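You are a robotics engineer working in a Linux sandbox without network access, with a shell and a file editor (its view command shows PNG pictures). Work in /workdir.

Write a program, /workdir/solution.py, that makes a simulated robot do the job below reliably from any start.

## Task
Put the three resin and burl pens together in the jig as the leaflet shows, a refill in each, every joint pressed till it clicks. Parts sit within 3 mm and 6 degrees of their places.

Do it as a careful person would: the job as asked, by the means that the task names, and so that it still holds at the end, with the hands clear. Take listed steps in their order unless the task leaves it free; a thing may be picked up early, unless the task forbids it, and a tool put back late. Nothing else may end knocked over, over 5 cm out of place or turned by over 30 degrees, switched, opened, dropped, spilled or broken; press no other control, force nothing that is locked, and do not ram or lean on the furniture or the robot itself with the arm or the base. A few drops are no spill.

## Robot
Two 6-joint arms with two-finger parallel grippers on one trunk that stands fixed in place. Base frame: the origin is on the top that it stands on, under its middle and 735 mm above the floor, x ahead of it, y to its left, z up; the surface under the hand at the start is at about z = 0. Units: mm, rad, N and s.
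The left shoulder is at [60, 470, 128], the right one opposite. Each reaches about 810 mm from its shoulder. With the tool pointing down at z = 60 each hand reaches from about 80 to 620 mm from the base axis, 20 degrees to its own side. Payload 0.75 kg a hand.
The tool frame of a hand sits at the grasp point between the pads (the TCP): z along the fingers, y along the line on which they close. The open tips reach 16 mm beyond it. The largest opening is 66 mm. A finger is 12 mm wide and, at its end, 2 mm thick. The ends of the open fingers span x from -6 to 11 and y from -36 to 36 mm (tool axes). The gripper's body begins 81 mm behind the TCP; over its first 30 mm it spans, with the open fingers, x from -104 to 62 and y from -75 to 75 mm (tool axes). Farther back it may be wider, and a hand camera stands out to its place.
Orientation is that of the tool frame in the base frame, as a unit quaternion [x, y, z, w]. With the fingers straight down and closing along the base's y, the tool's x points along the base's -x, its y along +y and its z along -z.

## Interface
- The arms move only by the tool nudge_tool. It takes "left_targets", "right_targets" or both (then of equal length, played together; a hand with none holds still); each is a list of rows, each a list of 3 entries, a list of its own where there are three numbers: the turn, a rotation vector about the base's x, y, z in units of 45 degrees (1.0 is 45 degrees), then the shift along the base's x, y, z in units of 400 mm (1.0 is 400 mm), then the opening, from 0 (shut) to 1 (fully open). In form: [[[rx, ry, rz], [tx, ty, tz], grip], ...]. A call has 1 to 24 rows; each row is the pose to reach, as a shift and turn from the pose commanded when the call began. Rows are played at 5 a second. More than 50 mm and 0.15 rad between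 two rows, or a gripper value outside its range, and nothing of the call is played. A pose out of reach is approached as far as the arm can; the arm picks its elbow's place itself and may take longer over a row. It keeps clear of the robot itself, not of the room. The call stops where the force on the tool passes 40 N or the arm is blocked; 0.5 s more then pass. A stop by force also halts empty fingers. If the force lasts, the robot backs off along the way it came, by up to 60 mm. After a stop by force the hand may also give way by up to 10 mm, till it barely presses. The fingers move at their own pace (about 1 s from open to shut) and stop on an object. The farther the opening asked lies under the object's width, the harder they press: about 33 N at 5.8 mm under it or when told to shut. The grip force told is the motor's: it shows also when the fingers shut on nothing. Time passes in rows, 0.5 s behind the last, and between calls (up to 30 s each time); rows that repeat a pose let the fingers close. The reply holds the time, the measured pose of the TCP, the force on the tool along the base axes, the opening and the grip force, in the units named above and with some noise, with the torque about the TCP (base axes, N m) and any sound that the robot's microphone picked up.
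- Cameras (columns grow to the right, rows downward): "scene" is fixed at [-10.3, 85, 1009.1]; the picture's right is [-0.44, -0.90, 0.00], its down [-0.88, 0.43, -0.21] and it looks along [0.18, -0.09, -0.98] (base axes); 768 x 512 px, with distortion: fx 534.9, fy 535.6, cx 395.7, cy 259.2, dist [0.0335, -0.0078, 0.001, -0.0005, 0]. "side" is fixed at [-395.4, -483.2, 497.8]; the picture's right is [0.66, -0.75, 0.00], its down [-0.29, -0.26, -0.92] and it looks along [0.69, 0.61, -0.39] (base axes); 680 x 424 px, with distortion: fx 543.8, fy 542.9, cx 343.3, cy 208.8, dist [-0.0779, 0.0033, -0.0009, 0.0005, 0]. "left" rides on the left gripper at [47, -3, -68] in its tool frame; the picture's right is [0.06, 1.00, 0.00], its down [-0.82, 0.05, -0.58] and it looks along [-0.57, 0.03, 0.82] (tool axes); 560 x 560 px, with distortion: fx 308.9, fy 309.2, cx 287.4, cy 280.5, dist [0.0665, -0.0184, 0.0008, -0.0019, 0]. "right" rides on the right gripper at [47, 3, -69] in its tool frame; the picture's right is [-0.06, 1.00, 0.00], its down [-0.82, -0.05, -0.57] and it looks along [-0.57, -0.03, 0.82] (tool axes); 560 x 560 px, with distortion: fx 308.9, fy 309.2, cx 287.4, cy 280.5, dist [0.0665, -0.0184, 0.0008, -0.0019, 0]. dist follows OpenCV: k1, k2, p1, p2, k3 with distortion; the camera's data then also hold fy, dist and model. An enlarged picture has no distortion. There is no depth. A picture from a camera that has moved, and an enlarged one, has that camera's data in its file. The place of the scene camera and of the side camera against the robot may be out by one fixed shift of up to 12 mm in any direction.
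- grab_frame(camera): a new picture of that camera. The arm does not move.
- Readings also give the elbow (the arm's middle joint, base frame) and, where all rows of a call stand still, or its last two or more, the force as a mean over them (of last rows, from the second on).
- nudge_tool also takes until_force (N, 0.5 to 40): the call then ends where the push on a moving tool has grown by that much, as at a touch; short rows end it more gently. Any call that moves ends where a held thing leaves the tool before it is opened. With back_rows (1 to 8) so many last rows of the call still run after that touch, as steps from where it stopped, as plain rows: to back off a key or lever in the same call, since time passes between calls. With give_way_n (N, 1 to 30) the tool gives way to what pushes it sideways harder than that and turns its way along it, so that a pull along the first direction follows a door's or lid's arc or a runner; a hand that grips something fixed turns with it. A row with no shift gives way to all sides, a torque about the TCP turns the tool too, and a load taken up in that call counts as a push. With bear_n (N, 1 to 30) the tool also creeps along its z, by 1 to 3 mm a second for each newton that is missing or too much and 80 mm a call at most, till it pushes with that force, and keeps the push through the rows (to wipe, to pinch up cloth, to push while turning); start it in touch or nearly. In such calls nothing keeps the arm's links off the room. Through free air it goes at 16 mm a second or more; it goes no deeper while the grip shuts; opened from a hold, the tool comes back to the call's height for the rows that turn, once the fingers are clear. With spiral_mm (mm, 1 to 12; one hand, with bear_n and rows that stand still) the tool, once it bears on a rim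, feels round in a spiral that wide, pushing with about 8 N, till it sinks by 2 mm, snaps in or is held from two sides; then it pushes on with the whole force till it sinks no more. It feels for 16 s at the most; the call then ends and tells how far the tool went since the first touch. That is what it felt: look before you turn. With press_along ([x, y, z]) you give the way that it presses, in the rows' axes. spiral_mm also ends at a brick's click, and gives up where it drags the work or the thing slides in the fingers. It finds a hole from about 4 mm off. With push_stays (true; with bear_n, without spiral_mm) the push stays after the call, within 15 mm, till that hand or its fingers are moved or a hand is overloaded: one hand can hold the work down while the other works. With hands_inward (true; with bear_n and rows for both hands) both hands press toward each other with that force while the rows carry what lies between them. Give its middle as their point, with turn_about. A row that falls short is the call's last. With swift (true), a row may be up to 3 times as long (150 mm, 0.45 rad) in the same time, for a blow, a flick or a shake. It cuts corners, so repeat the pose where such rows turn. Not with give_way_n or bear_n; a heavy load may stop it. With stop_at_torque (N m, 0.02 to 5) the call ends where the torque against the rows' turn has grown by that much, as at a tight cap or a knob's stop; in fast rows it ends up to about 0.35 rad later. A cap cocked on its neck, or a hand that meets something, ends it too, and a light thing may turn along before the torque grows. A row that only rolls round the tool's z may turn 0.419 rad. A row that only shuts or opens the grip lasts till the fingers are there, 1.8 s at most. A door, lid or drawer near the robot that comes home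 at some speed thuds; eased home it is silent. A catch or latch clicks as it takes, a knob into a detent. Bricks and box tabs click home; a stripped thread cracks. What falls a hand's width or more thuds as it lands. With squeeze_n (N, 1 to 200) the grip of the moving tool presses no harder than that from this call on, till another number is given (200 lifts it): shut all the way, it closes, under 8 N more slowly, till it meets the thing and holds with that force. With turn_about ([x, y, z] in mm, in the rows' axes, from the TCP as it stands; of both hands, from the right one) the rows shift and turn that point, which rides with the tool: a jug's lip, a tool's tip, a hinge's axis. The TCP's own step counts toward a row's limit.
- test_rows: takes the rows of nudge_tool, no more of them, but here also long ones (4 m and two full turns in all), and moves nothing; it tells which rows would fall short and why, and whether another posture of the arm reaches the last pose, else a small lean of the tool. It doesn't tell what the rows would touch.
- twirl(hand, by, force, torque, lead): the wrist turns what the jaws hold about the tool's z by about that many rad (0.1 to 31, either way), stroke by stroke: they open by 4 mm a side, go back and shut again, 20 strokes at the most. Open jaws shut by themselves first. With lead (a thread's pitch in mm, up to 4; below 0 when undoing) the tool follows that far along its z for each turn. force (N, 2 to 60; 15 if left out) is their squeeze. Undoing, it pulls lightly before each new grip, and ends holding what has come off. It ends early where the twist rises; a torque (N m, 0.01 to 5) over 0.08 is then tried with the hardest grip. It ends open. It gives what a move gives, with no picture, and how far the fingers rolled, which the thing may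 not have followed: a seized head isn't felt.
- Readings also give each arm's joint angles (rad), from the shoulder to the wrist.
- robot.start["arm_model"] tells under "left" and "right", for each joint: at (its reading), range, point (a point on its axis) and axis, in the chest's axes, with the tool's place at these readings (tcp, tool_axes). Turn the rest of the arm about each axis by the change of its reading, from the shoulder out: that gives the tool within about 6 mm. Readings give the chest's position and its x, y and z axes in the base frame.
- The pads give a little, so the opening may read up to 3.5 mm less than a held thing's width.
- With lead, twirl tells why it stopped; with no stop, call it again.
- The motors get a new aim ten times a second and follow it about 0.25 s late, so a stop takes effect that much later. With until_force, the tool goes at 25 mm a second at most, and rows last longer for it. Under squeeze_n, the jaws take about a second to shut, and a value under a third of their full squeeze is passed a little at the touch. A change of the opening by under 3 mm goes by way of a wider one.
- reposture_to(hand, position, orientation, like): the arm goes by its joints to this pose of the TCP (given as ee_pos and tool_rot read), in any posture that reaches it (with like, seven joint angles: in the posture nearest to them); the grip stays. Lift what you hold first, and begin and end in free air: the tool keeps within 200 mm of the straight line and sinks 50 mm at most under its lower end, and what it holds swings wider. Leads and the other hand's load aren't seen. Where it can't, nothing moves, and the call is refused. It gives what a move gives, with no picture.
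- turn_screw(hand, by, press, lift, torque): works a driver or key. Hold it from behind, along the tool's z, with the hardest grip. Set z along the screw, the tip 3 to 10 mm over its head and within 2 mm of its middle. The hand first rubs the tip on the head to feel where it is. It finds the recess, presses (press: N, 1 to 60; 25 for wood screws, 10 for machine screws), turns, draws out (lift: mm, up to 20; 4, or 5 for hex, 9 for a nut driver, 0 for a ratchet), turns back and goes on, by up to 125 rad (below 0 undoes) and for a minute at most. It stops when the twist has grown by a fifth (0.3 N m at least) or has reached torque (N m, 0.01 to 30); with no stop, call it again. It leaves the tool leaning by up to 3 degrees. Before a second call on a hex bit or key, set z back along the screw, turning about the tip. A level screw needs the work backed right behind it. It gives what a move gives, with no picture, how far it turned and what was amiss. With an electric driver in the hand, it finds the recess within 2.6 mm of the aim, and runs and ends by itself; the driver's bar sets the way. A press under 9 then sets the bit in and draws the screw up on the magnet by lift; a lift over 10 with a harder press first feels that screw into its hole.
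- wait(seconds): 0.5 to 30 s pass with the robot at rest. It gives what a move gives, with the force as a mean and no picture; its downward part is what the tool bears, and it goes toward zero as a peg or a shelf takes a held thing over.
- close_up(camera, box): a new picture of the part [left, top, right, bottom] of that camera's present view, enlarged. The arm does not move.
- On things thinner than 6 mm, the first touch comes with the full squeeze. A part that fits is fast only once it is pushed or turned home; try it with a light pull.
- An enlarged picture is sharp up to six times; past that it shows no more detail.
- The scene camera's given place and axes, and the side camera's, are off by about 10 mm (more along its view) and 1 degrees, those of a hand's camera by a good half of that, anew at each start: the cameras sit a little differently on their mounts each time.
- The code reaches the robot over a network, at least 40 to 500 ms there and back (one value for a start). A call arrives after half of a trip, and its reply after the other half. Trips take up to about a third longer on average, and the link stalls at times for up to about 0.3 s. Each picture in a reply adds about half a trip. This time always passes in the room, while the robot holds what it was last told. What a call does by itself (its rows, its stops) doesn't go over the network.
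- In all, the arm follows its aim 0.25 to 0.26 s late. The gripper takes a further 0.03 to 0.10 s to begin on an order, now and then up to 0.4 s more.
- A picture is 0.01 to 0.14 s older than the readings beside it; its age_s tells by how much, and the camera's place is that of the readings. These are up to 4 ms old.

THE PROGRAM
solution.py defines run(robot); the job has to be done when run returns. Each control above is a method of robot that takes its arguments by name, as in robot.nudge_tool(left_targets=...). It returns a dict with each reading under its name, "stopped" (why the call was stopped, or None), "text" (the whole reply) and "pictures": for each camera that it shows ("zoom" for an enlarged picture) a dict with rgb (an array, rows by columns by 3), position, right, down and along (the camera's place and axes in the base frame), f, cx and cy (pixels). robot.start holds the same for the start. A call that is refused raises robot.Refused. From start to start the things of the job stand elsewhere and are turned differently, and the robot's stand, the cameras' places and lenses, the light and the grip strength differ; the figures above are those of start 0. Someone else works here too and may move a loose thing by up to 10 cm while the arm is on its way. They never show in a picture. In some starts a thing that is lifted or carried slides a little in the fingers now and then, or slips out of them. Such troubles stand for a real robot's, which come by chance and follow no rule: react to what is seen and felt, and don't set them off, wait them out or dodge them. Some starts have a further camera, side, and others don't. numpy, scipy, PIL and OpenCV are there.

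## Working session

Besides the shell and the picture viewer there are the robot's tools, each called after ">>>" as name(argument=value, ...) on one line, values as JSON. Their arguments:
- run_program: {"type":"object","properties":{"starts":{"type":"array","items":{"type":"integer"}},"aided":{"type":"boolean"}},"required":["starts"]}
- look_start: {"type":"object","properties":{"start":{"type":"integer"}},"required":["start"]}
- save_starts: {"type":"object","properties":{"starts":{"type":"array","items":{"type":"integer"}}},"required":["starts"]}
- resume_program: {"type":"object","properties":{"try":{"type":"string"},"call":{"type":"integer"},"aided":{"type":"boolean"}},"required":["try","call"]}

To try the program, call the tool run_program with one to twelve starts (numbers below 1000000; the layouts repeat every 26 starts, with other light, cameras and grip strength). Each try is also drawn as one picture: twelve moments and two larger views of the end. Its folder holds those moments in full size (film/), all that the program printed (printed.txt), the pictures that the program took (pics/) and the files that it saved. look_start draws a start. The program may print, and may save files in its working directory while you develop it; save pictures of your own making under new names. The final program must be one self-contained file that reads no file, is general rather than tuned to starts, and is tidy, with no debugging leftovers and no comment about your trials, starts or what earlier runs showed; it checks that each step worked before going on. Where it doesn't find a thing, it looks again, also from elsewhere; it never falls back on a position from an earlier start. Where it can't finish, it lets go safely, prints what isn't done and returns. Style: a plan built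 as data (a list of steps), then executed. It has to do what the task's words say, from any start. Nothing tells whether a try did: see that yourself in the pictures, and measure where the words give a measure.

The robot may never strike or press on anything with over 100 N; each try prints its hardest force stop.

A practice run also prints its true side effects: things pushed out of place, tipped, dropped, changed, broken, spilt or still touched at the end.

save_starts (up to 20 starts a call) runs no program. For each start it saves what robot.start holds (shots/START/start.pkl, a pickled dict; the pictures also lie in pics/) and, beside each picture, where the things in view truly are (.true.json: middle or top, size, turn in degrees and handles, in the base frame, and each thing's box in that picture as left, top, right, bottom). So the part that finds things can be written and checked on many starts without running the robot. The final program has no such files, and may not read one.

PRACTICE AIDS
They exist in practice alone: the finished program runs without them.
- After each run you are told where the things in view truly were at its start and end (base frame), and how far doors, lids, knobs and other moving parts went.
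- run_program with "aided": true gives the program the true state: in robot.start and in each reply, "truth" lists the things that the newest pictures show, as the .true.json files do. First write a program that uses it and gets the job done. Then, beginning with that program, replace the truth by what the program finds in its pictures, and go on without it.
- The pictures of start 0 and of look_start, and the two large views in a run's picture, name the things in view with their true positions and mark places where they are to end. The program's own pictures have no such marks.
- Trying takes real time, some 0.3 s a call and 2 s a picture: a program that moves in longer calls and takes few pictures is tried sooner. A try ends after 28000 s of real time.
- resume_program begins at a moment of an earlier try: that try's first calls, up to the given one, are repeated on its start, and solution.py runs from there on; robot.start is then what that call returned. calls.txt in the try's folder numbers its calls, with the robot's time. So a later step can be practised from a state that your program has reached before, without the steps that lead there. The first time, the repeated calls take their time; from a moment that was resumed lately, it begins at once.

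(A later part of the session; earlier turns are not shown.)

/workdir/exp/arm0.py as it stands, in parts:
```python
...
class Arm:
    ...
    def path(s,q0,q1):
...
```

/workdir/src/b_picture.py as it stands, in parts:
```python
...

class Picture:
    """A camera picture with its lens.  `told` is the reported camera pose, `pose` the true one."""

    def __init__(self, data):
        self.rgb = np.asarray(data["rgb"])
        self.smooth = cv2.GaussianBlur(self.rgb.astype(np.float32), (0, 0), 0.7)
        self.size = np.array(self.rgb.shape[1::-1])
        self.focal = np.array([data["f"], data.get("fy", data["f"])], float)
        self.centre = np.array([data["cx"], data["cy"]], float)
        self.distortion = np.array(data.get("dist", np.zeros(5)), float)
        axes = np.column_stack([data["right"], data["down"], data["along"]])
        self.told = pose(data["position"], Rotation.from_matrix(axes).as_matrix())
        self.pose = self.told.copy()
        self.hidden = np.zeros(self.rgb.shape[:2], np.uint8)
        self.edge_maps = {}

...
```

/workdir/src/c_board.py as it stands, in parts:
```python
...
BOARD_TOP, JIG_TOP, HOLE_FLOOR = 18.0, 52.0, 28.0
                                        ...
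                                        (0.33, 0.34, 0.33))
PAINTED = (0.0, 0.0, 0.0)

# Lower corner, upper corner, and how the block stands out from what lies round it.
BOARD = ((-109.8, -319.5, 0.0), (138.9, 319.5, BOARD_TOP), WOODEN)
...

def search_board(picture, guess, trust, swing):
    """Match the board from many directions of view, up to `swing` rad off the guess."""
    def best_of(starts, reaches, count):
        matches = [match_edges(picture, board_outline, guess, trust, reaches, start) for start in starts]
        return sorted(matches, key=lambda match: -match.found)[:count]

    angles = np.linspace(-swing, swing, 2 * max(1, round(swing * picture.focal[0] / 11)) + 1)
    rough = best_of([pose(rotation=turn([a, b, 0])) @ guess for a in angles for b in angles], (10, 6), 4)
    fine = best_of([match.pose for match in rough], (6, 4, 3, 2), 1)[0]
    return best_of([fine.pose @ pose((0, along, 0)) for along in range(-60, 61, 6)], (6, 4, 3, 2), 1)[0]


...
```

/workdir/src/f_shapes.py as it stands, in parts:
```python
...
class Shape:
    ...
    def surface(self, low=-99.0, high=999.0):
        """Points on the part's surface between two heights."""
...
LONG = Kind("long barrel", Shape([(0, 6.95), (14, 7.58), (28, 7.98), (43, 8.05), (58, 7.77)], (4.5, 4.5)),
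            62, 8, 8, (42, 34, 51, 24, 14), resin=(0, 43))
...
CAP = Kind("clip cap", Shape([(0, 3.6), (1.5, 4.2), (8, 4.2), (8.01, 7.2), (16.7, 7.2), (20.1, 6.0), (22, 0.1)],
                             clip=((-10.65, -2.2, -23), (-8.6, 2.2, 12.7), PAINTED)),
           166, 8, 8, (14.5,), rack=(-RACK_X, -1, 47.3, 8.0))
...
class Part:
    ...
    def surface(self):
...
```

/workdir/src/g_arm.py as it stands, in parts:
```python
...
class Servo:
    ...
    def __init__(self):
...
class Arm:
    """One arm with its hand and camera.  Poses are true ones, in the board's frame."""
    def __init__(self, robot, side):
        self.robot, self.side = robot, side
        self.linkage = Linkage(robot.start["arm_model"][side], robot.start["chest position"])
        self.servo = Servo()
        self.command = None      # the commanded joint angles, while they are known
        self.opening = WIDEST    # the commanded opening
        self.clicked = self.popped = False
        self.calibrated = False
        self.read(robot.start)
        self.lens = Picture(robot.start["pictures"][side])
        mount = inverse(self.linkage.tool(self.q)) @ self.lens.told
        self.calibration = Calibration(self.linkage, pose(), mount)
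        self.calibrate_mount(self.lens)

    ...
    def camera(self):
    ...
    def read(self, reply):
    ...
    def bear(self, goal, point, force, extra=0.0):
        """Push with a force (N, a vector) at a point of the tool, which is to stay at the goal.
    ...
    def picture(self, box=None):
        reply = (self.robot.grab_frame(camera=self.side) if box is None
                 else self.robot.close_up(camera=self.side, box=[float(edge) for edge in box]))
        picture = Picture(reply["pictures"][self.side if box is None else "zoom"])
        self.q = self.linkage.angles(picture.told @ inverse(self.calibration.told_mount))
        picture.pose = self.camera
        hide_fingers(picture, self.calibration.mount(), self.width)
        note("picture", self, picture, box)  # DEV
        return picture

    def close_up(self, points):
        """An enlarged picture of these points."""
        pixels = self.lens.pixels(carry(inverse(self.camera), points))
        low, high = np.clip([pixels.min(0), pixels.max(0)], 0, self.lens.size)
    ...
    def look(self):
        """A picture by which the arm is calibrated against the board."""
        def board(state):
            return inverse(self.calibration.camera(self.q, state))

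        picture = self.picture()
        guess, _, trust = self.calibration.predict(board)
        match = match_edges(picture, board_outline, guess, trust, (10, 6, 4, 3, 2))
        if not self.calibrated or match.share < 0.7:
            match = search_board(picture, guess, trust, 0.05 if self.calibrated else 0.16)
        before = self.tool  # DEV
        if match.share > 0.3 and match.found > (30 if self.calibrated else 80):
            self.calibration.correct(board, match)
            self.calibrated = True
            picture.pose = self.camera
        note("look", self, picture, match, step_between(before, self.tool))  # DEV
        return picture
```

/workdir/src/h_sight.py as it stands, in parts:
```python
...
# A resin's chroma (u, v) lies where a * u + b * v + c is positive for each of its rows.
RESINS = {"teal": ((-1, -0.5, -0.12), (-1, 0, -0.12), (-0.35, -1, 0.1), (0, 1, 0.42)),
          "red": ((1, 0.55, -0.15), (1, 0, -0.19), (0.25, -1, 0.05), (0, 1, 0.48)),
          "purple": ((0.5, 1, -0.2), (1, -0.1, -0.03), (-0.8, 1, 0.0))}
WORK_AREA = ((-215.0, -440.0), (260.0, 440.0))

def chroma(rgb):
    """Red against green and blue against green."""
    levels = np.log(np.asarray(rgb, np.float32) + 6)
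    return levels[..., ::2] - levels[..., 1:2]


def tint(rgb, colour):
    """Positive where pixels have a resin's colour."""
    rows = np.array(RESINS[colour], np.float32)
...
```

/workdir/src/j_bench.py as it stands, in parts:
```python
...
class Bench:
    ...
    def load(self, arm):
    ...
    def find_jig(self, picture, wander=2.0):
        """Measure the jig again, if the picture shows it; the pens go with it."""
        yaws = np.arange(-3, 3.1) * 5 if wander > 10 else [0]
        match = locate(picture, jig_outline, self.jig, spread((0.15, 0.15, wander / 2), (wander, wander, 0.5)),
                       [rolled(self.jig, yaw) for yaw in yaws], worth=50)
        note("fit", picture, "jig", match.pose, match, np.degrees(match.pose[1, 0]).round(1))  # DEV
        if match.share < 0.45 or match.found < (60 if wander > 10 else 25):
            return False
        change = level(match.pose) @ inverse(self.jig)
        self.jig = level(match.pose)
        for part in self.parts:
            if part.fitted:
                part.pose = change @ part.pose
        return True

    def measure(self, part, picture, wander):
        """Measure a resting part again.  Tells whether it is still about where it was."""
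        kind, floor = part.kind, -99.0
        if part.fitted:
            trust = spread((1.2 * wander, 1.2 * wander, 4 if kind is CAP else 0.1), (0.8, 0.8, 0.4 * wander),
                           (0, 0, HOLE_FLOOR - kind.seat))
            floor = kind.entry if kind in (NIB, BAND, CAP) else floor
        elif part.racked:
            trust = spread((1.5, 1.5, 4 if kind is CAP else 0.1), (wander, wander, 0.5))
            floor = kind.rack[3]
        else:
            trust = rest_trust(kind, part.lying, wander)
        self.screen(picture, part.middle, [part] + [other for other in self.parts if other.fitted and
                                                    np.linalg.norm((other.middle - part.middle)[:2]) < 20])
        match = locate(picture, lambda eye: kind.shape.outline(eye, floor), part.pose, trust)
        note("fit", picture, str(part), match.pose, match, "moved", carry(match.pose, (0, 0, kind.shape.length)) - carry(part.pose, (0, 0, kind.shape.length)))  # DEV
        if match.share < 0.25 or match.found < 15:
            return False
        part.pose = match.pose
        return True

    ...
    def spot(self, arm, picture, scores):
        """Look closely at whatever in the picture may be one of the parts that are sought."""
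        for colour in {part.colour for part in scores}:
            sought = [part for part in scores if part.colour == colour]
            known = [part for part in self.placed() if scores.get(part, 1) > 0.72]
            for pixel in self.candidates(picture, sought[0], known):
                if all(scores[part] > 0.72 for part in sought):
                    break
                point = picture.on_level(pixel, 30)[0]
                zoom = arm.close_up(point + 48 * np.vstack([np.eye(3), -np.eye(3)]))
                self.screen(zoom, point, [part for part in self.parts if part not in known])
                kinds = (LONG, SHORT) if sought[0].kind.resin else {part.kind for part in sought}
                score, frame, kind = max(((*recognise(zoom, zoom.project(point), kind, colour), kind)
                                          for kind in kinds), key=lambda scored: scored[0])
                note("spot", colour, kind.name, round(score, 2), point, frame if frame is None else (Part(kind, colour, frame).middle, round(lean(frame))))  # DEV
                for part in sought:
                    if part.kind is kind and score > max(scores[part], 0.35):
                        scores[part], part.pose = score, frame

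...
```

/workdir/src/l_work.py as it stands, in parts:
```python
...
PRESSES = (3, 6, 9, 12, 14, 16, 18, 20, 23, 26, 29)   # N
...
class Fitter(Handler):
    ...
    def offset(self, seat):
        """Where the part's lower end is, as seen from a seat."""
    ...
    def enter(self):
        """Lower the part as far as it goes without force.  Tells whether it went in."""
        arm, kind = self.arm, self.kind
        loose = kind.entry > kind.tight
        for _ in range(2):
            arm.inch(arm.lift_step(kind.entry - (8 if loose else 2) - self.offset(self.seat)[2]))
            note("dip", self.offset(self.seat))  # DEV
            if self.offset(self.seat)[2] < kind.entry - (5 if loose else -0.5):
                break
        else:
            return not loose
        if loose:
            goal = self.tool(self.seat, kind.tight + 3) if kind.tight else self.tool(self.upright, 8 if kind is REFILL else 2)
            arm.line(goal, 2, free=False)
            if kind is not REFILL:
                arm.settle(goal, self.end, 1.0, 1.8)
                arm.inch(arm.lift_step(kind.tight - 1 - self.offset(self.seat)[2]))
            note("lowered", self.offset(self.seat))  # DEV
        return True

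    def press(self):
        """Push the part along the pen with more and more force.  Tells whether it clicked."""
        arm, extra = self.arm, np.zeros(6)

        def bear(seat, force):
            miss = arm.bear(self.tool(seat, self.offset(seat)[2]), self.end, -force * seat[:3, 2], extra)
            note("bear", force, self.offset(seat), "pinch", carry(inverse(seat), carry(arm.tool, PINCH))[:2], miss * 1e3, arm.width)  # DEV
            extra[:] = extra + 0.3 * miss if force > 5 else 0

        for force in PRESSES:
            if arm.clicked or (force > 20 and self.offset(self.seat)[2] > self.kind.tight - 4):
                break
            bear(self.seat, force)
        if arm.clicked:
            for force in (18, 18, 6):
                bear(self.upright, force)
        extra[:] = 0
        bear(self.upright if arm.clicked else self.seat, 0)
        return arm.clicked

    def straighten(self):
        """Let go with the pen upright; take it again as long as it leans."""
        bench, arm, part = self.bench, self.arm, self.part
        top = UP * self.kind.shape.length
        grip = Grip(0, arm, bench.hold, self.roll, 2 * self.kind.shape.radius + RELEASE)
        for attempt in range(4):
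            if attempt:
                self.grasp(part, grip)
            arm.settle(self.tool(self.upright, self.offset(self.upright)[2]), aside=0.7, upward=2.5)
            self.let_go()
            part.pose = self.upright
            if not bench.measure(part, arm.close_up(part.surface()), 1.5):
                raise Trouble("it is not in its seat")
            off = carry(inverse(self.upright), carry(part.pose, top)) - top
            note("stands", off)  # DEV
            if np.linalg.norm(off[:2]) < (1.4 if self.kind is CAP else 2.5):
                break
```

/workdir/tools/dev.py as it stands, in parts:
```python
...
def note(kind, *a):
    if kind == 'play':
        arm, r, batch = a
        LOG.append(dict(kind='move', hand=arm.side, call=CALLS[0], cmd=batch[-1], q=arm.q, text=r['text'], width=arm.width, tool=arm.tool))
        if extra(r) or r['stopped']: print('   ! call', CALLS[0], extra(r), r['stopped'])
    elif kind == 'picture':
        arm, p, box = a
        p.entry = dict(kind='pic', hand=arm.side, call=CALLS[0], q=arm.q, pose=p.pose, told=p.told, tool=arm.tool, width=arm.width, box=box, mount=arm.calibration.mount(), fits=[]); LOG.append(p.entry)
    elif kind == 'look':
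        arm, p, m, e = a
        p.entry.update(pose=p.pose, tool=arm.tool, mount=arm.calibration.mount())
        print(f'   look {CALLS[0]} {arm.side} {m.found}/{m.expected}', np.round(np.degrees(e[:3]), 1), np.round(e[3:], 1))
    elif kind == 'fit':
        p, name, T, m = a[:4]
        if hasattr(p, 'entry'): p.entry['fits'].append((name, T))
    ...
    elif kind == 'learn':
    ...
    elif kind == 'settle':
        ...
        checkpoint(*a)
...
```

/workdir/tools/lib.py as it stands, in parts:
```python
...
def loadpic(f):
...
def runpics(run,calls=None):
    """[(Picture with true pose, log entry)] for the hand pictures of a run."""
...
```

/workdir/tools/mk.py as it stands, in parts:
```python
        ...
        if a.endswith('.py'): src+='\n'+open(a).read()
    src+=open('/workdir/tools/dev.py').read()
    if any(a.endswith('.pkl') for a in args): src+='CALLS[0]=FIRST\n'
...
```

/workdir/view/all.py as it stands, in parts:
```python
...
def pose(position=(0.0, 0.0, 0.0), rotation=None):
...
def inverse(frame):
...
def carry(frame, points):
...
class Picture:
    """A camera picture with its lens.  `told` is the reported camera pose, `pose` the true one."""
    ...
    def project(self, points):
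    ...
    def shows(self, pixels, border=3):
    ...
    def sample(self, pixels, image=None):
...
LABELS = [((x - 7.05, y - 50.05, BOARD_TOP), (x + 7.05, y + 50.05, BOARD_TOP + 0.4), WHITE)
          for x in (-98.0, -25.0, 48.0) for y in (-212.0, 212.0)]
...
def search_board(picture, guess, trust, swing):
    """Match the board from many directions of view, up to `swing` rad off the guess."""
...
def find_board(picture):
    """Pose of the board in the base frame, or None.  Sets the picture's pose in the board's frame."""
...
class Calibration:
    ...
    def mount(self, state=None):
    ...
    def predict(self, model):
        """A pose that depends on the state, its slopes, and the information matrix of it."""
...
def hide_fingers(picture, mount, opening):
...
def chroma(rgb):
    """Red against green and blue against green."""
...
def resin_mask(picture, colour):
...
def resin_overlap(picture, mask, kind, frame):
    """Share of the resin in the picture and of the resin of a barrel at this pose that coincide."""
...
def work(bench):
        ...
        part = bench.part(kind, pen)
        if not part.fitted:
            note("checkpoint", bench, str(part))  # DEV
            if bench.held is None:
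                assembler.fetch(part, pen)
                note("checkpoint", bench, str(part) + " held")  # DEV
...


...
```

```bash
cd /workdir && cat tools/lib.py && cat > /tmp/a.py <<'EOF'
import sys; sys.path.insert(0,'/workdir/tools')
from lib import *
ims=[]
for p,e in runpics('027_start0',{190,119,154}):
    name,T=e['fits'][-1]; col=name.split()[0]
    m=resin_mask(p,col); print(e['call'],name,resin_overlap(p,m,LONG,T))
    c=p.project(carry(T,(0,0,29))).astype(int)
    px=p.project(carry(T,LONG.shape.surface(5,35)*(0.5,0.5,1))); v=p.sample(px); print(np.median(v,0),np.percentile(chroma(v),[20,50,80],axis=0))
    crop=lambda im: cv2.resize(im[max(0,c[1]-60):c[1]+60,c[0]-60:c[0]+60],(400,400),interpolation=cv2.INTER_NEAREST)
    ims.append(np.vstack([crop(p.rgb[...,::-1]),crop(np.dstack([m*255]*3))]))
cv2.imwrite('view/m.png',np.hstack(ims))
EOF
python3 /tmp/a.py
```

```text
import glob,json,pickle,sys,os,cv2,numpy as np
sys.path.insert(0,'/workdir/tools'); from mont import mont
np.set_printoptions(precision=2,suppress=True,linewidth=200)
exec(compile(''.join(open(f).read() for f in sorted(glob.glob('/workdir/src/*.py'))),'/workdir/view/all.py','exec'))
open('/workdir/view/all.py','w').write(''.join(open(f).read() for f in sorted(glob.glob('/workdir/src/*.py'))))
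NOTES=[]
def note(*a): NOTES.append(a)
def loadpic(f):
    d=json.load(open(f.replace('.png','.json'))); d['rgb']=cv2.imread(f)[...,::-1].copy(); return Picture(d)
def truth(s):
    return json.load(open(f'/workdir/shots/{s}/pics/000_scene.true.json'))['things']
def dyof(s): return [t for t in truth(s) if t['name']=='gold nib'][0]['centre'][1]-160
def dots(im,px,col=(0,0,255),r=1):
    for u in np.reshape(px,(-1,2)):
        if np.all(np.abs(u)<5000): cv2.circle(im,tuple(np.round(u*16).astype(int).tolist()),int(r*16),col,-1,cv2.LINE_AA,4)
    return im
def runpics(run,calls=None):
    """[(Picture with true pose, log entry)] for the hand pictures of a run."""
    log=pickle.load(open(f'/workdir/runs/{run}/log.pkl','rb')); ents=[e for e in log if e['kind']=='pic']; out=[]
    files=[f for f in sorted(glob.glob(f'/workdir/runs/{run}/pics/*.json'),key=lambda f:int(os.path.basename(f).split('_')[0])) if 'true' not in f and not os.path.basename(f).startswith('000')]
    for e in ents:
        while files:
            f=files.pop(0); d=json.load(open(f))
            if np.linalg.norm(np.array(d['position'])-e['told'][:3,3])<.02 and ('zoom' in f)==(e['box'] is not None):
                if calls is not None and e['call'] not in calls: break
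                p=loadpic(f[:-5]+'.png'); p.pose=e['pose']; p.file=f[:-5]+'.png'; hide_fingers(p,e['mount'],e['width']); out.append((p,e)); break
    return out
_st=pickle.load(open('/workdir/shots/0/start.pkl','rb')); LINK={h:Linkage(_st['arm_model'][h],_st['chest position']) for h in('left','right')}
def flat(p,P,axis=(0,0,1),z=(-5,60),w=14,s=12):
    a=unit(np.array(axis,float)); P=np.array(P,float); u=unit(np.cross(a,p.pose[:3,3]-P))
    zz,xx=np.meshgrid(np.arange(z[1],z[0],-1/s),np.arange(-w,w,1/s),indexing='ij')
    im=p.sample(p.project(P+zz[...,None]*a+xx[...,None]*u),p.rgb)[...,::-1].copy(); o=im.copy()
    for x in range(-w,w+1,2): cv2.line(o,(int((x+w)*s),0),(int((x+w)*s),im.shape[0]),(255,255,255) if x%10 else (0,0,255),1)
    for k in range(int(z[0]),int(z[1])+1):
        if k%2==0: cv2.line(o,(0,int((z[1]-k)*s)),(im.shape[1],int((z[1]-k)*s)),(255,255,255) if k%10 else (0,0,255),1)
    im=cv2.addWeighted(im,.75,o,.25,0)
    for k in range(int(z[0]),int(z[1])+1):
        if k%10==0: cv2.putText(im,str(k),(0,int((z[1]-k)*s)),0,.45,(0,0,255),1)
    return im
def side_by_side(ims,f='/workdir/view/m.png'):
    h=max(i.shape[0] for i in ims); cv2.imwrite(f,np.hstack([np.pad(i,((0,h-i.shape[0]),(0,4),(0,0))) for i in ims]))
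def stack(*items):
    prof=[]
    for i,(sh,z0) in enumerate(items):
        lo=0 if i==0 else max(0,cut-z0); nxt=items[i+1] if i+1<len(items) else None
        zs=np.unique(np.r_[sh.profile[:,0]+z0]); prof.append((sh,z0)); cut=0
    zs=np.unique(np.concatenate([np.r_[sh.profile[:,0]+z0,z0-.01,z0+sh.length+.01] for sh,z0 in items])); zs=zs[(zs>=0)&(zs<=max(z0+sh.length for sh,z0 in items))]
    return Shape(np.c_[zs,np.max([sh.radius_at(zs-z0) for sh,z0 in items],0)],(0,items[-1][0].bores[1]))
def draw(p,shape,T,im=None,col=(0,0,255)):
    im=p.rgb[...,::-1].copy() if im is None else im
    o=shape.outline(inverse(inverse(p.pose)@T)[:3,3]); return dots(im,p.project(carry(T,o.points)),col)
119 teal long barrel 0.5048143053645117
[82.41 92.65 77.97] [[-0.28 -0.35]
 [-0.19 -0.1 ]
 [ 0.26 -0.08]]
154 red long barrel 0.6983914209115282
[131.88  79.18  52.26] [[ 0.34 -0.54]
 [ 0.44 -0.35]
 [ 0.59 -0.33]]
190 purple long barrel 0.1763888888888889
[94.57 81.82 74.59] [[ 0.11 -0.28]
 [ 0.16  0.06]
 [ 0.22  0.15]]
```

View /workdir/view/m.png

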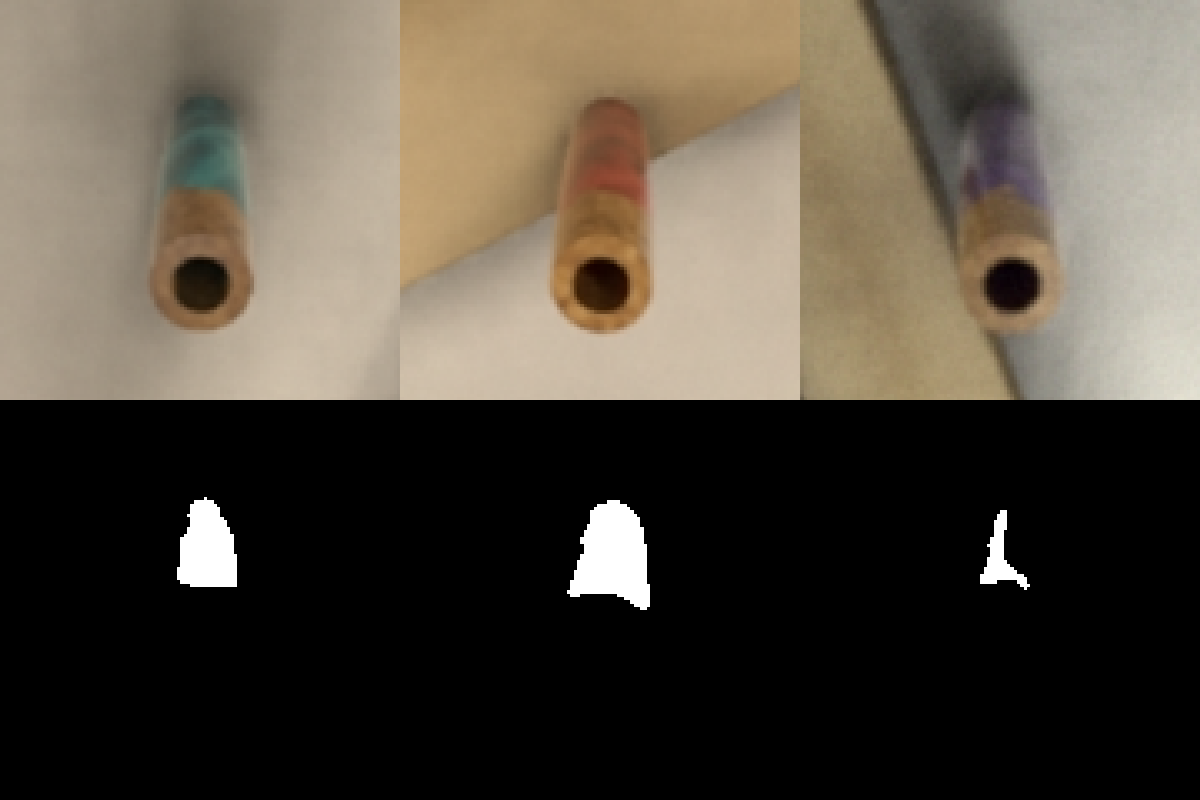

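```bash
cd /workdir && cat tools/t3.py tools/t4.py; ls shots | tr '\n' ' '; python3 - <<'EOF'
import json
t=json.load(open('/workdir/shots/3/pics/000_scene.true.json'))
print([ (k, type(v)) for k,v in t.items()]); print(t['things'][6]); print([x['name'] for x in t['things']])
EOF
```

```text
from lib import *
import time
ims=[]
for run in sys.argv[1:]:
    s=int(run.split('start')[1]); dy=dyof(s%26); P=runpics(run)
    for p,e in P:
        if e['box'] is None:
            t=time.time(); m=find_leaflet(p); print(run,'leaflet',m.found,m.expected,m.pose[:3,3],np.degrees(np.arctan2(-m.pose[0,1],m.pose[1,1])).round(1),round(time.time()-t,1))
        else:
            t=time.time(); res=[]
            for c in RESINS:
                for px in blobs(resin_mask(p,c),1500)[:1]:
                    for k in(LONG,SHORT):
                        sc,T=recognise(p,px,k,c); res.append((sc,c,k,T))
            res.sort(key=lambda r:-r[0]); im=p.rgb[...,::-1].copy()
            for sc,c,k,T in res[:1]:
                if T is not None: draw(p,k.shape,T,im)
            ims.append(im); print('   ',[(round(sc,2),c,k.name[:4],None if T is None else Part(k,c,T).middle.round(1).tolist(),None if T is None else round(lean(T))) for sc,c,k,T in res[:3]],round(time.time()-t,1))
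    print([(t['name'],(np.array(t['centre'])-(290,dy,0)).tolist()) for t in truth(s%26) if 'barrel' in t['name']])
mont([cv2.resize(i,None,fx=.5,fy=.5,interpolation=cv2.INTER_AREA) for i in ims],6,'/workdir/view/m.png')
from lib import *
import time
for run in sys.argv[1:]:
    for p,e in runpics(run):
        if e['box'] is None:
            t=time.time(); m=search_board(p,inverse(p.pose),spread(2,20),.05); T=inverse(m.pose); print(run,m.found,m.expected,(T-p.pose)[:3,3],round(time.time()-t,1),end=' '); p.pose=T
            m=find_leaflet(p); print('leaflet',m.found,m.expected,m.pose[:3,3],np.degrees(np.arctan2(-m.pose[0,1],m.pose[1,1])).round(1),round(time.time()-t,1))
0 1 10 11 12 13 14 15 16 17 18 19 2 20 21 22 23 24 25 26 27 28 29 3 30 31 32 33 34 35 36 37 38 39 4 5 6 7 8 9 [('time_s', <class 'float'>), ('things', <class 'list'>)]
{'name': 'long teal barrel', 'centre': [362.0, -45.0, 47.0], 'size': [16.0, 16.0, 58.0], 'yaw': 9.0, 'tilt': 0, 'foot_top_z': [18.0, 76.0], 'box': [352, 158, 359, 175]}
['gold nib', 'ink refill', 'silver nib', 'ink refill', 'black nib', 'ink refill', 'long teal barrel', 'gold band', 'short teal barrel', 'gold clip cap', 'long red barrel', 'silver band', 'short red barrel', 'silver clip cap', 'long purple barrel', 'black band']
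```

```bash
cd /workdir && cat > /tmp/a.py <<'EOF'
import sys; sys.path.insert(0,'/workdir/tools')
from lib import *
class R: pass
wood=np.array([(x,y,18) for x in (-90,-45,0,30,110,125) for y in np.arange(-300,301,15.) if abs(y)>115 and x in(-45,30,110,125) or abs(y)<115 and x in (-90,110,125,30)])
lab=np.array([(np.mean([l[0],h[0]])+dx,y,18.4) for l,h,_ in LABELS for dx in(-5,5) for y in np.linspace(l[1]+3,h[1]-3,12)])
for s in range(0,40,2):
    st=pickle.load(open(f'shots/{s}/start.pkl','rb')); r=R(); r.start=st
    sc=Picture(st['pictures']['scene']); b=find_board(sc); out=[]
    def stats(p):
        w=p.project(wood); w=p.sample(w[p.shows(w)][None])[0]; l=p.project(lab); l=l[p.shows(l)]
        if len(l)<8: return np.median(chroma(w),0),None,None
        l=p.sample(l[None])[0]; l=l[l.sum(1)>=np.median(l.sum(1))]
        return np.median(chroma(w),0),np.median(chroma(l),0),np.median(chroma(w),0)-np.median(chroma(l),0)
    line=f'{s} '
    for side in('left','right'):
        a=Arm(r,side); a.calibration.base=inverse(b); p=a.lens
        g,_,t=a.calibration.predict(lambda state: inverse(a.calibration.camera(a.q,state)))
        hide_fingers(p,a.calibration.mount(),66); m=search_board(p,g,t,.16); p.pose=inverse(m.pose)
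        line+=f'{side} {m.share:.2f} '+' '.join(str(x) for x in stats(p))+' | '
    print(line)
EOF
python3 /tmp/a.py
```

```text
0 left 0.97 [ 0.17 -0.31] [ 0.08 -0.1 ] [ 0.09 -0.21] | right 0.96 [ 0.12 -0.28] [ 0.02 -0.07] [ 0.1  -0.21] | 
2 left 0.94 [ 0.1  -0.28] [-0.   -0.05] [ 0.1  -0.23] | right 0.98 [ 0.11 -0.3 ] [ 0.01 -0.08] [ 0.1  -0.22] | Traceback (most recent call last):
  File "/tmp/a.py", line 19, in <module>
    line+=f'{side} {m.share:.2f} '+' '.join(str(x) for x in stats(p))+' | '
                                                            ~~~~~^^^
  File "/tmp/a.py", line 10, in stats
    w=p.project(wood); w=p.sample(w[p.shows(w)][None])[0]; l=p.project(lab); l=l[p.shows(l)]
                         ~~~~~~~~^^^^^^^^^^^^^^^^^^^^^
  File "/workdir/view/all.py", line 171, in sample
    rows = grid.reshape(-1, grid.shape[-2], 2)
ValueError: cannot reshape array of size 0 into shape (0,2)
```

```bash
cd /workdir && sed -i 's/        w=p.project(wood); w=p.sample/        w=p.project(wood)\n        if p.shows(w).sum()<10: return [None]\n        w=p.sample/' /tmp/a.py && python3 /tmp/a.py
```

```text
0 left 0.97 [ 0.17 -0.31] [ 0.08 -0.1 ] [ 0.09 -0.21] | right 0.96 [ 0.12 -0.28] [ 0.02 -0.07] [ 0.1  -0.21] | 
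2 left 0.94 [ 0.1  -0.28] [-0.   -0.05] [ 0.1  -0.23] | right 0.98 [ 0.11 -0.3 ] [ 0.01 -0.08] [ 0.1  -0.22] | 
4 left 0.00 None | right 0.94 [ 0.08 -0.25] [-0.   -0.05] [ 0.09 -0.2 ] | 
6 left 0.96 [ 0.07 -0.23] [-0.02 -0.03] [ 0.09 -0.2 ] | right 0.93 [ 0.1  -0.23] [ 0.01 -0.04] [ 0.09 -0.19] | 
8 left 0.00 None | right 0.97 [ 0.07 -0.27] [-0.02 -0.06] [ 0.09 -0.21] | 
10 left 0.14 [-0.01 -0.06] [ 0.03 -0.08] [-0.04  0.01] | right 0.98 [ 0.08 -0.22] [-0.01 -0.02] [ 0.09 -0.2 ] | 
12 left 0.97 [ 0.15 -0.3 ] [ 0.06 -0.09] [ 0.09 -0.21] | right 0.98 [ 0.11 -0.25] [ 0.02 -0.05] [ 0.09 -0.2 ] | 
14 left 0.45 [ 0.03 -0.1 ] None None | right 0.94 [ 0.11 -0.28] [ 0.02 -0.08] [ 0.1  -0.21] | 
16 left 0.90 [ 0.08 -0.23] [-0.01 -0.03] [ 0.09 -0.19] | right 0.97 [ 0.1  -0.29] [ 0.01 -0.08] [ 0.1  -0.21] | 
18 left 0.00 None | right 0.97 [ 0.18 -0.34] [ 0.07 -0.13] [ 0.11 -0.21] | 
20 left 0.00 None | right 0.93 [ 0.16 -0.33] [ 0.07 -0.14] [ 0.09 -0.19] | 
22 left 0.07 [-0.13  0.17] None None | right 0.96 [ 0.04 -0.21] [-0.04 -0.  ] [ 0.08 -0.21] | 
24 left 0.00 None | right 0.93 [ 0.06 -0.18] [-0.03  0.01] [ 0.09 -0.19] | 
26 left 0.97 [ 0.07 -0.23] [-0.02 -0.03] [ 0.09 -0.2 ] | right 0.95 [ 0.06 -0.24] [-0.03 -0.04] [ 0.09 -0.2 ] | 
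28 left 0.92 [ 0.07 -0.22] [-0.02 -0.03] [ 0.08 -0.19] | right 0.96 [ 0.03 -0.21] [-0.06 -0.01] [ 0.09 -0.2 ] | 
30 left 0.47 None | right 0.96 [ 0.09 -0.25] [ 0.   -0.05] [ 0.09 -0.19] | 
32 left 0.98 [ 0.08 -0.25] [-0.01 -0.05] [ 0.09 -0.2 ] | right 0.98 [ 0.09 -0.27] [-0.01 -0.06] [ 0.1  -0.21] | 
34 left 0.15 [-0.06 -0.05] None None | right 0.96 [ 0.08 -0.25] [-0.01 -0.05] [ 0.09 -0.2 ] | 
36 left 0.17 [-0.08 -0.04] None None | right 0.83 [ 0.06 -0.2 ] [-0.03 -0.02] [ 0.08 -0.18] | 
38 left 0.96 [ 0.09 -0.28] [-0.   -0.07] [ 0.09 -0.22] | right 0.99 [ 0.11 -0.28] [ 0.01 -0.06] [ 0.1  -0.22] | 
```

```bash
cd /workdir && cat > /tmp/b.py <<'EOF'
import sys; sys.path.insert(0,'/workdir/tools')
from lib import *
wood=np.array([(x,y,18) for x in (-90,-45,0,30,110,125) for y in np.arange(-300,301,15.) if abs(y)>115 and x in(-45,30,110,125) or abs(y)<115 and x in (-90,110,125,30)])
lab=np.array([(np.mean([l[0],h[0]])+dx,y,18.4) for l,h,_ in LABELS for dx in(-5,5) for y in np.linspace(l[1]+3,h[1]-3,12)])
def stats(p):
    w=p.project(wood)
    if p.shows(w).sum()<10: return [None]
    w=p.sample(w[p.shows(w)][None])[0]; l=p.project(lab); l=l[p.shows(l)]
    if len(l)<8: return np.median(chroma(w),0),np.median(w,0).round()
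    l=p.sample(l[None])[0]; l=l[l.sum(1)>=np.median(l.sum(1))]
    return np.median(chroma(w),0),np.median(w,0).round(),np.median(chroma(l),0),np.median(l,0).round()
for p,e in runpics('027_start0'):
    if e['box'] is None and e['call']<215: print(e['call'],e['hand'],p.pose[:3,3].round(),*stats(p))
EOF
python3 /tmp/b.py
```

```text
5 right [-145. -339.  315.] [ 0.12 -0.27] [197. 175. 132.] [ 0.02 -0.06] [239. 234. 218.]
8 right [-156. -110.  311.] [ 0.12 -0.28] [182. 161. 119.] [ 0.03 -0.08] [208. 202. 187.]
16 left [-143.  107.  312.] [ 0.17 -0.31] [191. 161. 117.] [ 0.08 -0.12] [215. 197. 174.]
20 left [-157.  329.  314.] [ 0.17 -0.3 ] [206. 174. 126.] [ 0.08 -0.11] [230. 212. 188.]
24 right [  52. -412.  250.] [ 0.11 -0.25] [201. 180. 137.] [ 0.03 -0.08] [202. 196. 177.]
27 right [-170. -409.  250.] [ 0.12 -0.27] [202. 178. 135.] [ 0.03 -0.08] [225. 218. 201.]
34 left [-111.  227.  214.] [ 0.17 -0.33] [220. 181. 126.] [ 0.08 -0.11] [239. 221. 197.]
46 left [-99.  93. 222.] [ 0.18 -0.33] [199. 165. 116.] [ 0.09 -0.14] [196. 176. 153.]
66 left [-111.  278.  216.] [ 0.18 -0.32] [204. 168. 118.] [ 0.08 -0.11] [222. 205. 181.]
74 left [-92.  44. 223.] [ 0.18 -0.32] [199. 165. 118.] [ 0.08 -0.12] [211. 193. 169.]
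91 left [-127.  318.  216.] [ 0.17 -0.31] [226. 190. 137.] [ 0.08 -0.12] [233. 215. 191.]
99 left [-92. -20. 224.] [ 0.17 -0.32] [212. 176. 126.] [ 0.08 -0.12] [212. 195. 172.]
119 left [-193.  218.  205.] [ 0.18 -0.33] [190. 159. 112.] [ 0.09 -0.13] [222. 203. 178.]
127 left [-99.  92. 241.] [ 0.18 -0.33] [207. 172. 124.] [ 0.09 -0.14] [207. 188. 163.]
154 left [ 67. 303. 224.] [ 0.17 -0.31] [193. 162. 117.] [ 0.08 -0.1 ] [225. 208. 187.]
162 left [-92.  42. 241.] [ 0.17 -0.32] [229. 190. 137.] [ 0.09 -0.12] [237. 218. 192.]
190 right [-141.  -38.  204.] [ 0.12 -0.26] [212. 188. 143.] [ 0.03 -0.07] [240. 234. 216.]
194 left [-159.  109.  312.] [ 0.17 -0.31] [201. 169. 124.] [ 0.08 -0.11] [235. 217. 193.]
198 right [-158. -110.  314.] [ 0.12 -0.28] [196. 174. 131.] [ 0.03 -0.08] [224. 218. 202.]
203 left [-158.  330.  314.] [ 0.17 -0.3 ] [201. 169. 125.] [ 0.08 -0.11] [238. 219. 196.]
206 right [-156. -330.  313.] [ 0.12 -0.27] [195. 172. 129.] [ 0.02 -0.07] [232. 225. 211.]
209 left [-170.  210.  249.] [ 0.18 -0.33] [197. 163. 115.] [ 0.09 -0.12] [231. 212. 185.]
```

```bash
cd /workdir && grep -n "checkpoint" runs/027_start0/out.txt | tail -8; awk '/checkpoint 2[89][0-9] gold band/{f=1} f' runs/027_start0/out.txt | cut -c1-150 | head -150
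```

```text
207:== checkpoint 240 purple long barrel cpu 26
219:== checkpoint 265 gold band cpu 28
229:== checkpoint 279 gold band held cpu 29
263:== checkpoint 309 silver band cpu 30
270:== checkpoint 319 silver band held cpu 30
293:== checkpoint 338 black band cpu 31
300:== checkpoint 348 black band held cpu 32
402:== checkpoint 455 trouble cpu 34
```

```bash
cd /workdir && sed -n '219,345p' runs/027_start0/out.txt | cut -c1-150
```

```text
== checkpoint 265 gold band cpu 28
   take gold band left (15.5, 0, 0) roll -30 cost 0.48
   look 270 left 157/167 [ 0.  -0.1 -0. ] [-0.8  0.5 -0.2]
   fit 270 gold band 105/178 [ 72.5 263.5  20.9] axis [0.1 0.5] moved [-0.4 -0.3 -0.1]
   fit 272 gold band 168/178 [ 73.  263.7  20.8] axis [-0.3  0.1] moved [ 0.2 -0.  -0.2]
   settle 274 [ 0.7 -0.9 -0.2]
   settle 275 [-1.4  0.8 -1.8]
   settle 276 [-0.5  0.1 -1.4]
   settle 277 [ 0.2 -0.6 -0.2]
   width 14.8 hold error [ 0.5 -0.4 -0.2]
== checkpoint 279 gold band held cpu 29
   put roll -60 cost 0.0
   look 281 left 196/228 [-0.   0.1  0. ] [0.3 0.2 0.1]
   fit 282 held gold band 118/126 [-70.4  37.6 205.8] axis [-6.8 12.8] change [-0.5 -2.6  0. ] [ 0.5 -0.1  0.4]
   fit 282 jig 139/153 [ 0.4 -0.3 -0.1] axis [-0.1  0. ] 0.0
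   fit 283 teal long barrel 119/152 [-18.3  61.5  62.8] axis [-0.9  0.9] moved [ 0.6 -0.1  0.2]
   put roll -60 cost 0.0
   fit 285 held gold band 116/126 [-19.8  62.6 145.9] axis [-1.1  0.9] change [-0.   0.2 -0. ] [-0.  -0.  -0.2]
   fit 285 teal long barrel 121/135 [-18.2  61.4  62.8] axis [-0.9  0.9] moved [ 0.1 -0.1 -0. ]
   fit 287 held gold band 120/126 [-20.   62.2 127.3] axis [-1.1  0.9] change [ 0.  -0.1 -0. ] [ 0. -0.  0.]
   fit 287 teal long barrel 109/116 [-18.3  61.5  62.8] axis [-0.9  0.9] moved [-0.2  0.1 -0. ]
   settle 287 [ 0.7  0.3 -3.6]
   settle 288 [ 0.8  0.2 -1. ]
   settle 289 [-0.2  0.3 -1.1]
   dip [-0.   0.6  6.5]
   bear 3 [-0.   0.9  0.4] pinch [-0.1  0.9] [  0.8 -14.   -0.2  -3.4  -2.   -2.7] 14.8
   ! call 293 ['heard: snap'] None
   bear 6 [ 0.4 -0.  -1.6] pinch [0.2 0.2] [-0.  -5.3  1.1 -1.4 -0.  -3.6] 14.8
   bear 18 [-2.9  1.9 -2.7] pinch [-3.   2.1] [  4.4   3.1 -11.2  -1.2   0.3   2.4] 14.8
   bear 18 [-2.8  1.3 -3.6] pinch [-2.9  1.4] [ 4.9  0.8 -4.6 -1.2 -5.   3. ] 14.8
   bear 6 [-1.9  0.8 -3.4] pinch [-2.   0.9] [ 2.2 -0.5  1.2  1.8 -8.5 -0.8] 14.4
   bear 0 [-1.3 -0.1 -3.4] pinch [-1.4  0.1] [ 1.8 -0.6  0.7  1.8 -2.9 -1.2] 14.4
   settle 297 [ 1.2  0.2 -0. ]
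   settle 298 [ 1.1  0.  -0.2]
   settle 299 [ 1.1  0.1 -0.2]
   settle 300 [ 1.  -0.  -0.3]
   settle 301 [ 0.9 -0.  -0.3]
   settle 302 [ 0.9 -0.  -0.4]
   settle 303 [ 0.8 -0.  -0.3]
   settle 304 [ 0.7 -0.  -0.3]
   settle 305 [ 0.7 -0.  -0.3]
   settle 306 [ 0.7 -0.  -0.3]
   fit 309 gold band 159/182 [-18.9  62.2 111.4] axis [-0.7  0.7] moved [-0.7  0.8 -0.6]
   stands [-0.7  0.8 -0.6]
== checkpoint 309 silver band cpu 30
   take silver band left (15.5, 0, 0) roll -45 cost 0.38
   look 313 left 103/117 [ 0.  0. -0.] [-0.   0.1  0.3]
   fit 313 silver band 94/181 [ 72.4 160.4  21. ] axis [0.  0.2] moved [-0.6  0.6 -0. ]
   fit 315 silver band 171/178 [ 72.9 159.8  20.8] axis [-0.4  0.4] moved [ 0.3 -0.5 -0.2]
   settle 317 [ 0.2 -0.6 -0.6]
   width 15.6 hold error [ 0.6 -0.3 -0.6]
== checkpoint 319 silver band held cpu 30
   put roll -70 cost 0.01
   look 321 left 110/144 [ 0.  -0.   0.1] [ 0.1 -0.3 -0.1]
   fit 322 held silver band 125/130 [-71.5 -16.3 204.6] axis [-4.  11.2] change [-0.1  0.2  0. ] [ 0.3  0.  -0.6]
   fit 322 jig 82/96 [ 0.4 -0.6 -0.1] axis [ 0. -0.] -0.0
   fit 323 red long barrel 132/152 [-18.1  -0.8  62.5] axis [0.  0.2] moved [ 0.2 -0.3  0.2]
   put roll -70 cost 0.01
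   fit 325 held silver band 115/129 [-18.9  -0.8 144.6] axis [0.1 0. ] change [ 0.   0.2 -0. ] [ 0.   0.  -0.2]
   fit 325 red long barrel 107/142 [-18.3  -0.8  62.4] axis [-0.2  0.1] moved [-0.4  0.  -0.1]
   fit 327 held silver band 124/129 [-17.9  -0.8 125.1] axis [-0.1  0. ] change [ 0.  0. -0.] [ 0. -0. -0.]
   fit 327 red long barrel 91/118 [-18.2  -0.8  62.3] axis [-0.1  0.1] moved [ 0.2  0.  -0.1]
   settle 327 [-0.4  0.2 -1.8]
   dip [0.5 0.9 6.9]
   bear 3 [-0.   1.7 -0.4] pinch [-0.3  2.4] [ -1.1 -11.9  -5.2  -0.6  -0.4  -2.3] 15.6
   ! call 331 ['heard: snap'] None
   bear 6 [ 0.4  0.3 -1.7] pinch [0.  1.1] [-1.1 -1.5 -1.7  0.4  1.7 -2.2] 15.6
   bear 18 [-1.   1.6 -2.7] pinch [-1.2  2.3] [-1.  -1.7 -1.9  3.2 -5.7 -2.1] 15.6
   bear 18 [-1.2  1.6 -4.4] pinch [-1.4  2.3] [ -0.6  -5.    2.5   3.1 -10.8  -1.6] 15.6
   bear 6 [ 0.3 -0.  -4.6] pinch [0.  0.9] [-1.1 -0.9  0.7  1.2 -0.1 -2.1] 15.6
   bear 0 [ 0.4  0.1 -4.5] pinch [0. 1.] [-0.4  1.2 -1.7 -0.9  2.2 -1.3] 15.6
   settle 335 [-0.4 -0.1  0. ]
   fit 338 silver band 159/175 [-18.4  -0.8 111.4] axis [-0.2  0.2] moved [ 0.1 -0.1 -0.6]
   stands [ 0.1 -0.1 -0.6]
== checkpoint 338 black band cpu 31
   take black band left (15.5, 12, 0) roll -45 cost 1.03
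   look 342 left 167/185 [ 0.  0. -0.] [ 0.   0.3 -0.3]
   fit 342 black band 109/180 [ 72.7 212.2  20.9] axis [-0.1 -0.1] moved [-0.3  0.1 -0.1]
   fit 344 black band 160/172 [ 73.  211.9  20.6] axis [-0.3  0.3] moved [ 0.1 -0.  -0.3]
   settle 346 [0.1 0.3 1.3]
   width 15.6 hold error [-0.   0.3  1.3]
== checkpoint 348 black band held cpu 32
   put roll -70 cost 0.0
   look 350 left 169/205 [0. 0. 0.] [ 0.2 -0.4 -0.2]
   fit 351 held black band 112/133 [-73.7 -74.9 208.1] axis [ 0.3 -0.3] change [-0.1  0.3 -0. ] [ 0.7  0.  -0.3]
   fit 351 jig 71/92 [ 0.3  0.4 -0.2] axis [ 0. -0.] 0.1
   fit 352 black nib 110/125 [-18.2 -62.5  28.4] axis [ 0.2 -0. ] moved [ 0.7 -0.3  0.1]
   put roll -70 cost 0.0
   fit 354 held black band 109/133 [-17.5 -63.7 137.6] axis [ 0.8 -0.6] change [-0.   0.1 -0. ] [ 0.1 -0.  -0.2]
   fit 354 black nib 102/124 [-18.6 -62.6  28.3] axis [0.1 0. ] moved [-0.4 -0.1 -0.1]
   fit 356 held black band 106/133 [-18.4 -64.1 122.4] axis [ 0.5 -0.3] change [ 0. -0.  0.] [-0.  0.  0.]
   fit 356 black nib 95/122 [-18.6 -62.8  28.3] axis [0.1 0.1] moved [-0.  -0.1 -0. ]
   settle 356 [-0.   1.4  0.9]
   settle 357 [-0.1 -2.1  3.5]
   settle 358 [ 0.2 -2.9  2.2]
   settle 359 [ 0.2  0.9 -0.5]
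   settle 360 [-0.4  0.3 -0.6]
   dip [0.  0.6 8.4]
   bear 3 [-0.7  2.6 -2.1] pinch [-0.9  3. ] [  1.1 -11.2 -13.3  -3.9   3.1   0.6] 15.6
   bear 6 [ -2.5   4.3 -13.9] pinch [-2.6  4.7] [  0.6 -11.3 -16.2   2.3  -2.9  -2.5] 15.6
   bear 9 [ -1.7   5.  -22.1] pinch [-1.9  5.3] [  1.2 -11.9  -2.8  -4.  -18.7  -1.3] 15.6
   bear 12 [ -2.4   6.4 -34. ] pinch [-2.6  6.7] [  1.5  -7.8 -22.4  -4.3  -2.2  -0.5] 15.6
   bear 14 [ -1.9   5.3 -43. ] pinch [-2.1  5.6] [  1.5  -9.1 -11.   -4.5  -9.4   2.1] 15.6
   bear 16 [ -1.6   3.4 -43.6] pinch [-1.8  3.9] [  0.4  -1.9   4.2  -0.4 -21.7   1.4] 15.6
   bear 18 [ -1.4   1.9 -44. ] pinch [-1.7  2.5] [ 1.3  1.4 -2.8 -0.6 -7.1  2.4] 15.6
   bear 20 [ -1.2   1.2 -44.3] pinch [-1.5  1.9] [ 1.4  4.6 -8.6 -0.7  2.5  2.5] 15.6
   bear 23 [ -1.2   1.  -44.4] pinch [-1.5  1.7] [ 0.8  4.  -7.   1.4  1.6  2. ] 15.6
   bear 26 [ -2.9   3.  -50. ] pinch [-3.1  3.5] [  1.3  -7.1  -4.    4.4 -10.3  -1.6] 16.0
   bear 29 [ -4.6   8.6 -66.8] pinch [-4.5  8.7] [  0.4 -19.2 -17.7   4.4 -13.6  -2.2] 12.5
   bear 0 [ -0.4   2.5 -66.4] pinch [-0.6  3. ] [ -0.9  -0.4   3.8  -0.6 -15.9  -2.8] 12.5
   fit 378 held black band 43/123 [-16.1 -68.3 122.5] axis [-3.  7.] change [ 0.   0.6 -0. ] [-1.2 -0.3 -1.9]
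   fit 378 black nib 41/116 [-17.9 -63.1  28.3] axis [ 0.7 -0.2] moved [ 1.2 -0.6  0. ]
   fit 380 held black band 48/123 [-18.  -63.3 129.8] axis [ 1.3 -0.9] change [-0.4  1.1 -0. ] [-0.4 -0.1 -0.1]
   fit 380 black nib 43/122 [-17.5 -63.9  28.4] axis [ 0.7 -0.6] moved [ 0.3 -1.1  0. ]
   settle 380 [ 1.7 -1.6 -6.5]
   settle 381 [ 0.9 -2.7 -2.8]
   settle 382 [ 0.5 -1.8 -2.1]
   settle 383 [-0.4 -0.6 -2.6]
   settle 384 [-0.7 -0.2 -1.2]
   settle 385 [ 0.2 -2.5 -0.2]
   settle 386 [-0.3  1.  -1.9]
   settle 387 [ 0.4 -1.6  0.7]
   settle 388 [-0.8  0.4 -0.3]
   settle 389 [-0.8  0.3 -0.2]
   settle 390 [-0.8  0.3 -0.2]
   dip [ 0.5 -0.2  8.5]
   bear 3 [0.3 3.4 0.8] pinch [0.8 2.9] [ -2.5  -7.5 -10.   -0.1  -3.   -6.2] 12.5
```

```bash
cd /workdir && python3 - <<'EOF'
def sub(p,*pairs):
    s=open(p).read()
    for a,b in zip(pairs[::2],pairs[1::2]):
        assert a in s,(p,a)
        s=s.replace(a,b)
    open(p,'w').write(s)
open('tools/ed.py','w').write('''def sub(p,*pairs):
    p='/workdir/'+p; s=open(p).read()
    for a,b in zip(pairs[::2],pairs[1::2]):
        assert s.count(a)>=1,(p,a)
        s=s.replace(a,b)
    open(p,'w').write(s)
def cut(p,a,b,new):
    """replace from marker a up to (not including) marker b"""
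    p='/workdir/'+p; s=open(p).read(); i=s.index(a); j=s.index(b,i+1) if b else len(s)
    open(p,'w').write(s[:i]+new+s[j:])
''')
sub('src/b_picture.py','''    def __init__(self, data):
        self.rgb = np.asarray(data["rgb"])
        self.smooth = cv2.GaussianBlur(self.rgb.astype(np.float32), (0, 0), 0.7)
''','''    def __init__(self, data, balance=1.0):
        self.rgb = np.asarray(data["rgb"])
        self.smooth = cv2.GaussianBlur((self.rgb * balance).astype(np.float32), (0, 0), 0.7)
''','''class Picture:
''','''def chroma(rgb):
    """Red against green and blue against green."""
    levels = np.log(np.asarray(rgb, np.float32) + 6)
    return levels[..., ::2] - levels[..., 1:2]


class Picture:
''')
sub('src/h_sight.py','''def chroma(rgb):
    """Red against green and blue against green."""
    levels = np.log(np.asarray(rgb, np.float32) + 6)
    return levels[..., ::2] - levels[..., 1:2]


''','','''RESINS = {"teal": ((-1, -0.5, -0.12), (-1, 0, -0.12), (-0.35, -1, 0.1), (0, 1, 0.42)),
          "red": ((1, 0.55, -0.15), (1, 0, -0.19), (0.25, -1, 0.05), (0, 1, 0.48)),
          "purple": ((0.5, 1, -0.2), (1, -0.1, -0.03), (-0.8, 1, 0.0))}''',
'''RESINS = {"teal": ((-1, -0.5, -0.1), (-1, 0, -0.11), (-0.35, -1, 0.12), (0, 1, 0.36)),
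          "red": ((1, 0.55, -0.14), (1, 0, -0.16), (0.25, -1, 0.07), (0, 1, 0.42)),
          "purple": ((0.5, 1, -0.13), (1, -0.1, -0.025), (-0.6, 1, 0.0))}''')
sub('src/c_board.py','''def search_board(''','''def white_balance(picture):
    """Gains for the colours that give the board's wood its true hue, or None if little of it shows."""
    pixels = picture.project([(x, y, BOARD_TOP) for x in (30, 110, 125) for y in range(-300, 301, 10)])
    shown = picture.shows(pixels)
    if shown.sum() < 25:
        return None
    red, blue = np.exp(WOOD_CHROMA - np.median(chroma(picture.sample(pixels[shown], picture.rgb)), axis=0))
    return np.array([red, 1, blue])


def search_board(''','PAINTED = (0.0, 0.0, 0.0)\n','PAINTED = (0.0, 0.0, 0.0)\nWOOD_CHROMA = np.array([0.09, -0.205])\n')
sub('src/g_arm.py','''"zoom"])
''','''"zoom"], self.balance)
''','''        self.calibrated = False
''','''        self.calibrated = False
        self.balance = np.ones(3)
''','''            self.calibrated = True
            picture.pose = self.camera
''','''            picture.pose = self.camera
            balance = white_balance(picture)
            if balance is not None:
                balance = self.balance + (balance - self.balance) * (0.2 if self.calibrated else 1)
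                picture.smooth *= balance / self.balance
                self.balance = balance
            self.calibrated = True
''')
sub('src/j_bench.py','match.share < 0.25','match.share < 0.4',
'''                for part in sought:
                    if part.kind is kind and score''','''                if frame is not None: zoom.entry["fits"].append((f"{colour} {kind.name}", frame)); zoom.entry["score"] = score  # DEV
                for part in sought:
                    if part.kind is kind and score''')
sub('src/l_work.py','''        for force in PRESSES:
            if arm.clicked or (force > 20 and self.offset(self.seat)[2] > self.kind.tight - 4):
                break
            bear(self.seat, force)
        if arm.clicked:
            for force in (18, 18, 6):
                bear(self.upright, force)
''','''        for force in PRESSES:
            height = self.offset(self.seat)[2]
            if height < -7 or (force > 20 and height > self.kind.tight - 4):
                break
            bear(self.seat, force)
            if arm.clicked:
                for more in (force + 3, max(force + 3, 12), 6):
                    bear(self.upright, more)
                break
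''','kind.entry - (8 if loose else 2) -','kind.entry - (8 if loose else 4) -','''aside=0.7, upward=2.5)''','''aside=0.7 if self.kind is CAP else 1.2, upward=2.5)''')
sub('src/m_run.py','''                    return
    for arm''','''                    return
        if not part.fitted:
            return
    for arm''')
sub('tools/dev.py',"mount=arm.calibration.mount(), fits=[])","mount=arm.calibration.mount(), fits=[], balance=arm.balance)","p.entry.update(pose=p.pose,","p.entry.update(balance=arm.balance, pose=p.pose,")
sub('tools/lib.py',"def loadpic(f):","def loadpic(f,balance=1.0):","return Picture(d)","return Picture(d,balance)","p=loadpic(f[:-5]+'.png');","p=loadpic(f[:-5]+'.png',e.get('balance',1.0));")
EOF
python3 tools/mk.py
```

```text
(no output)
```

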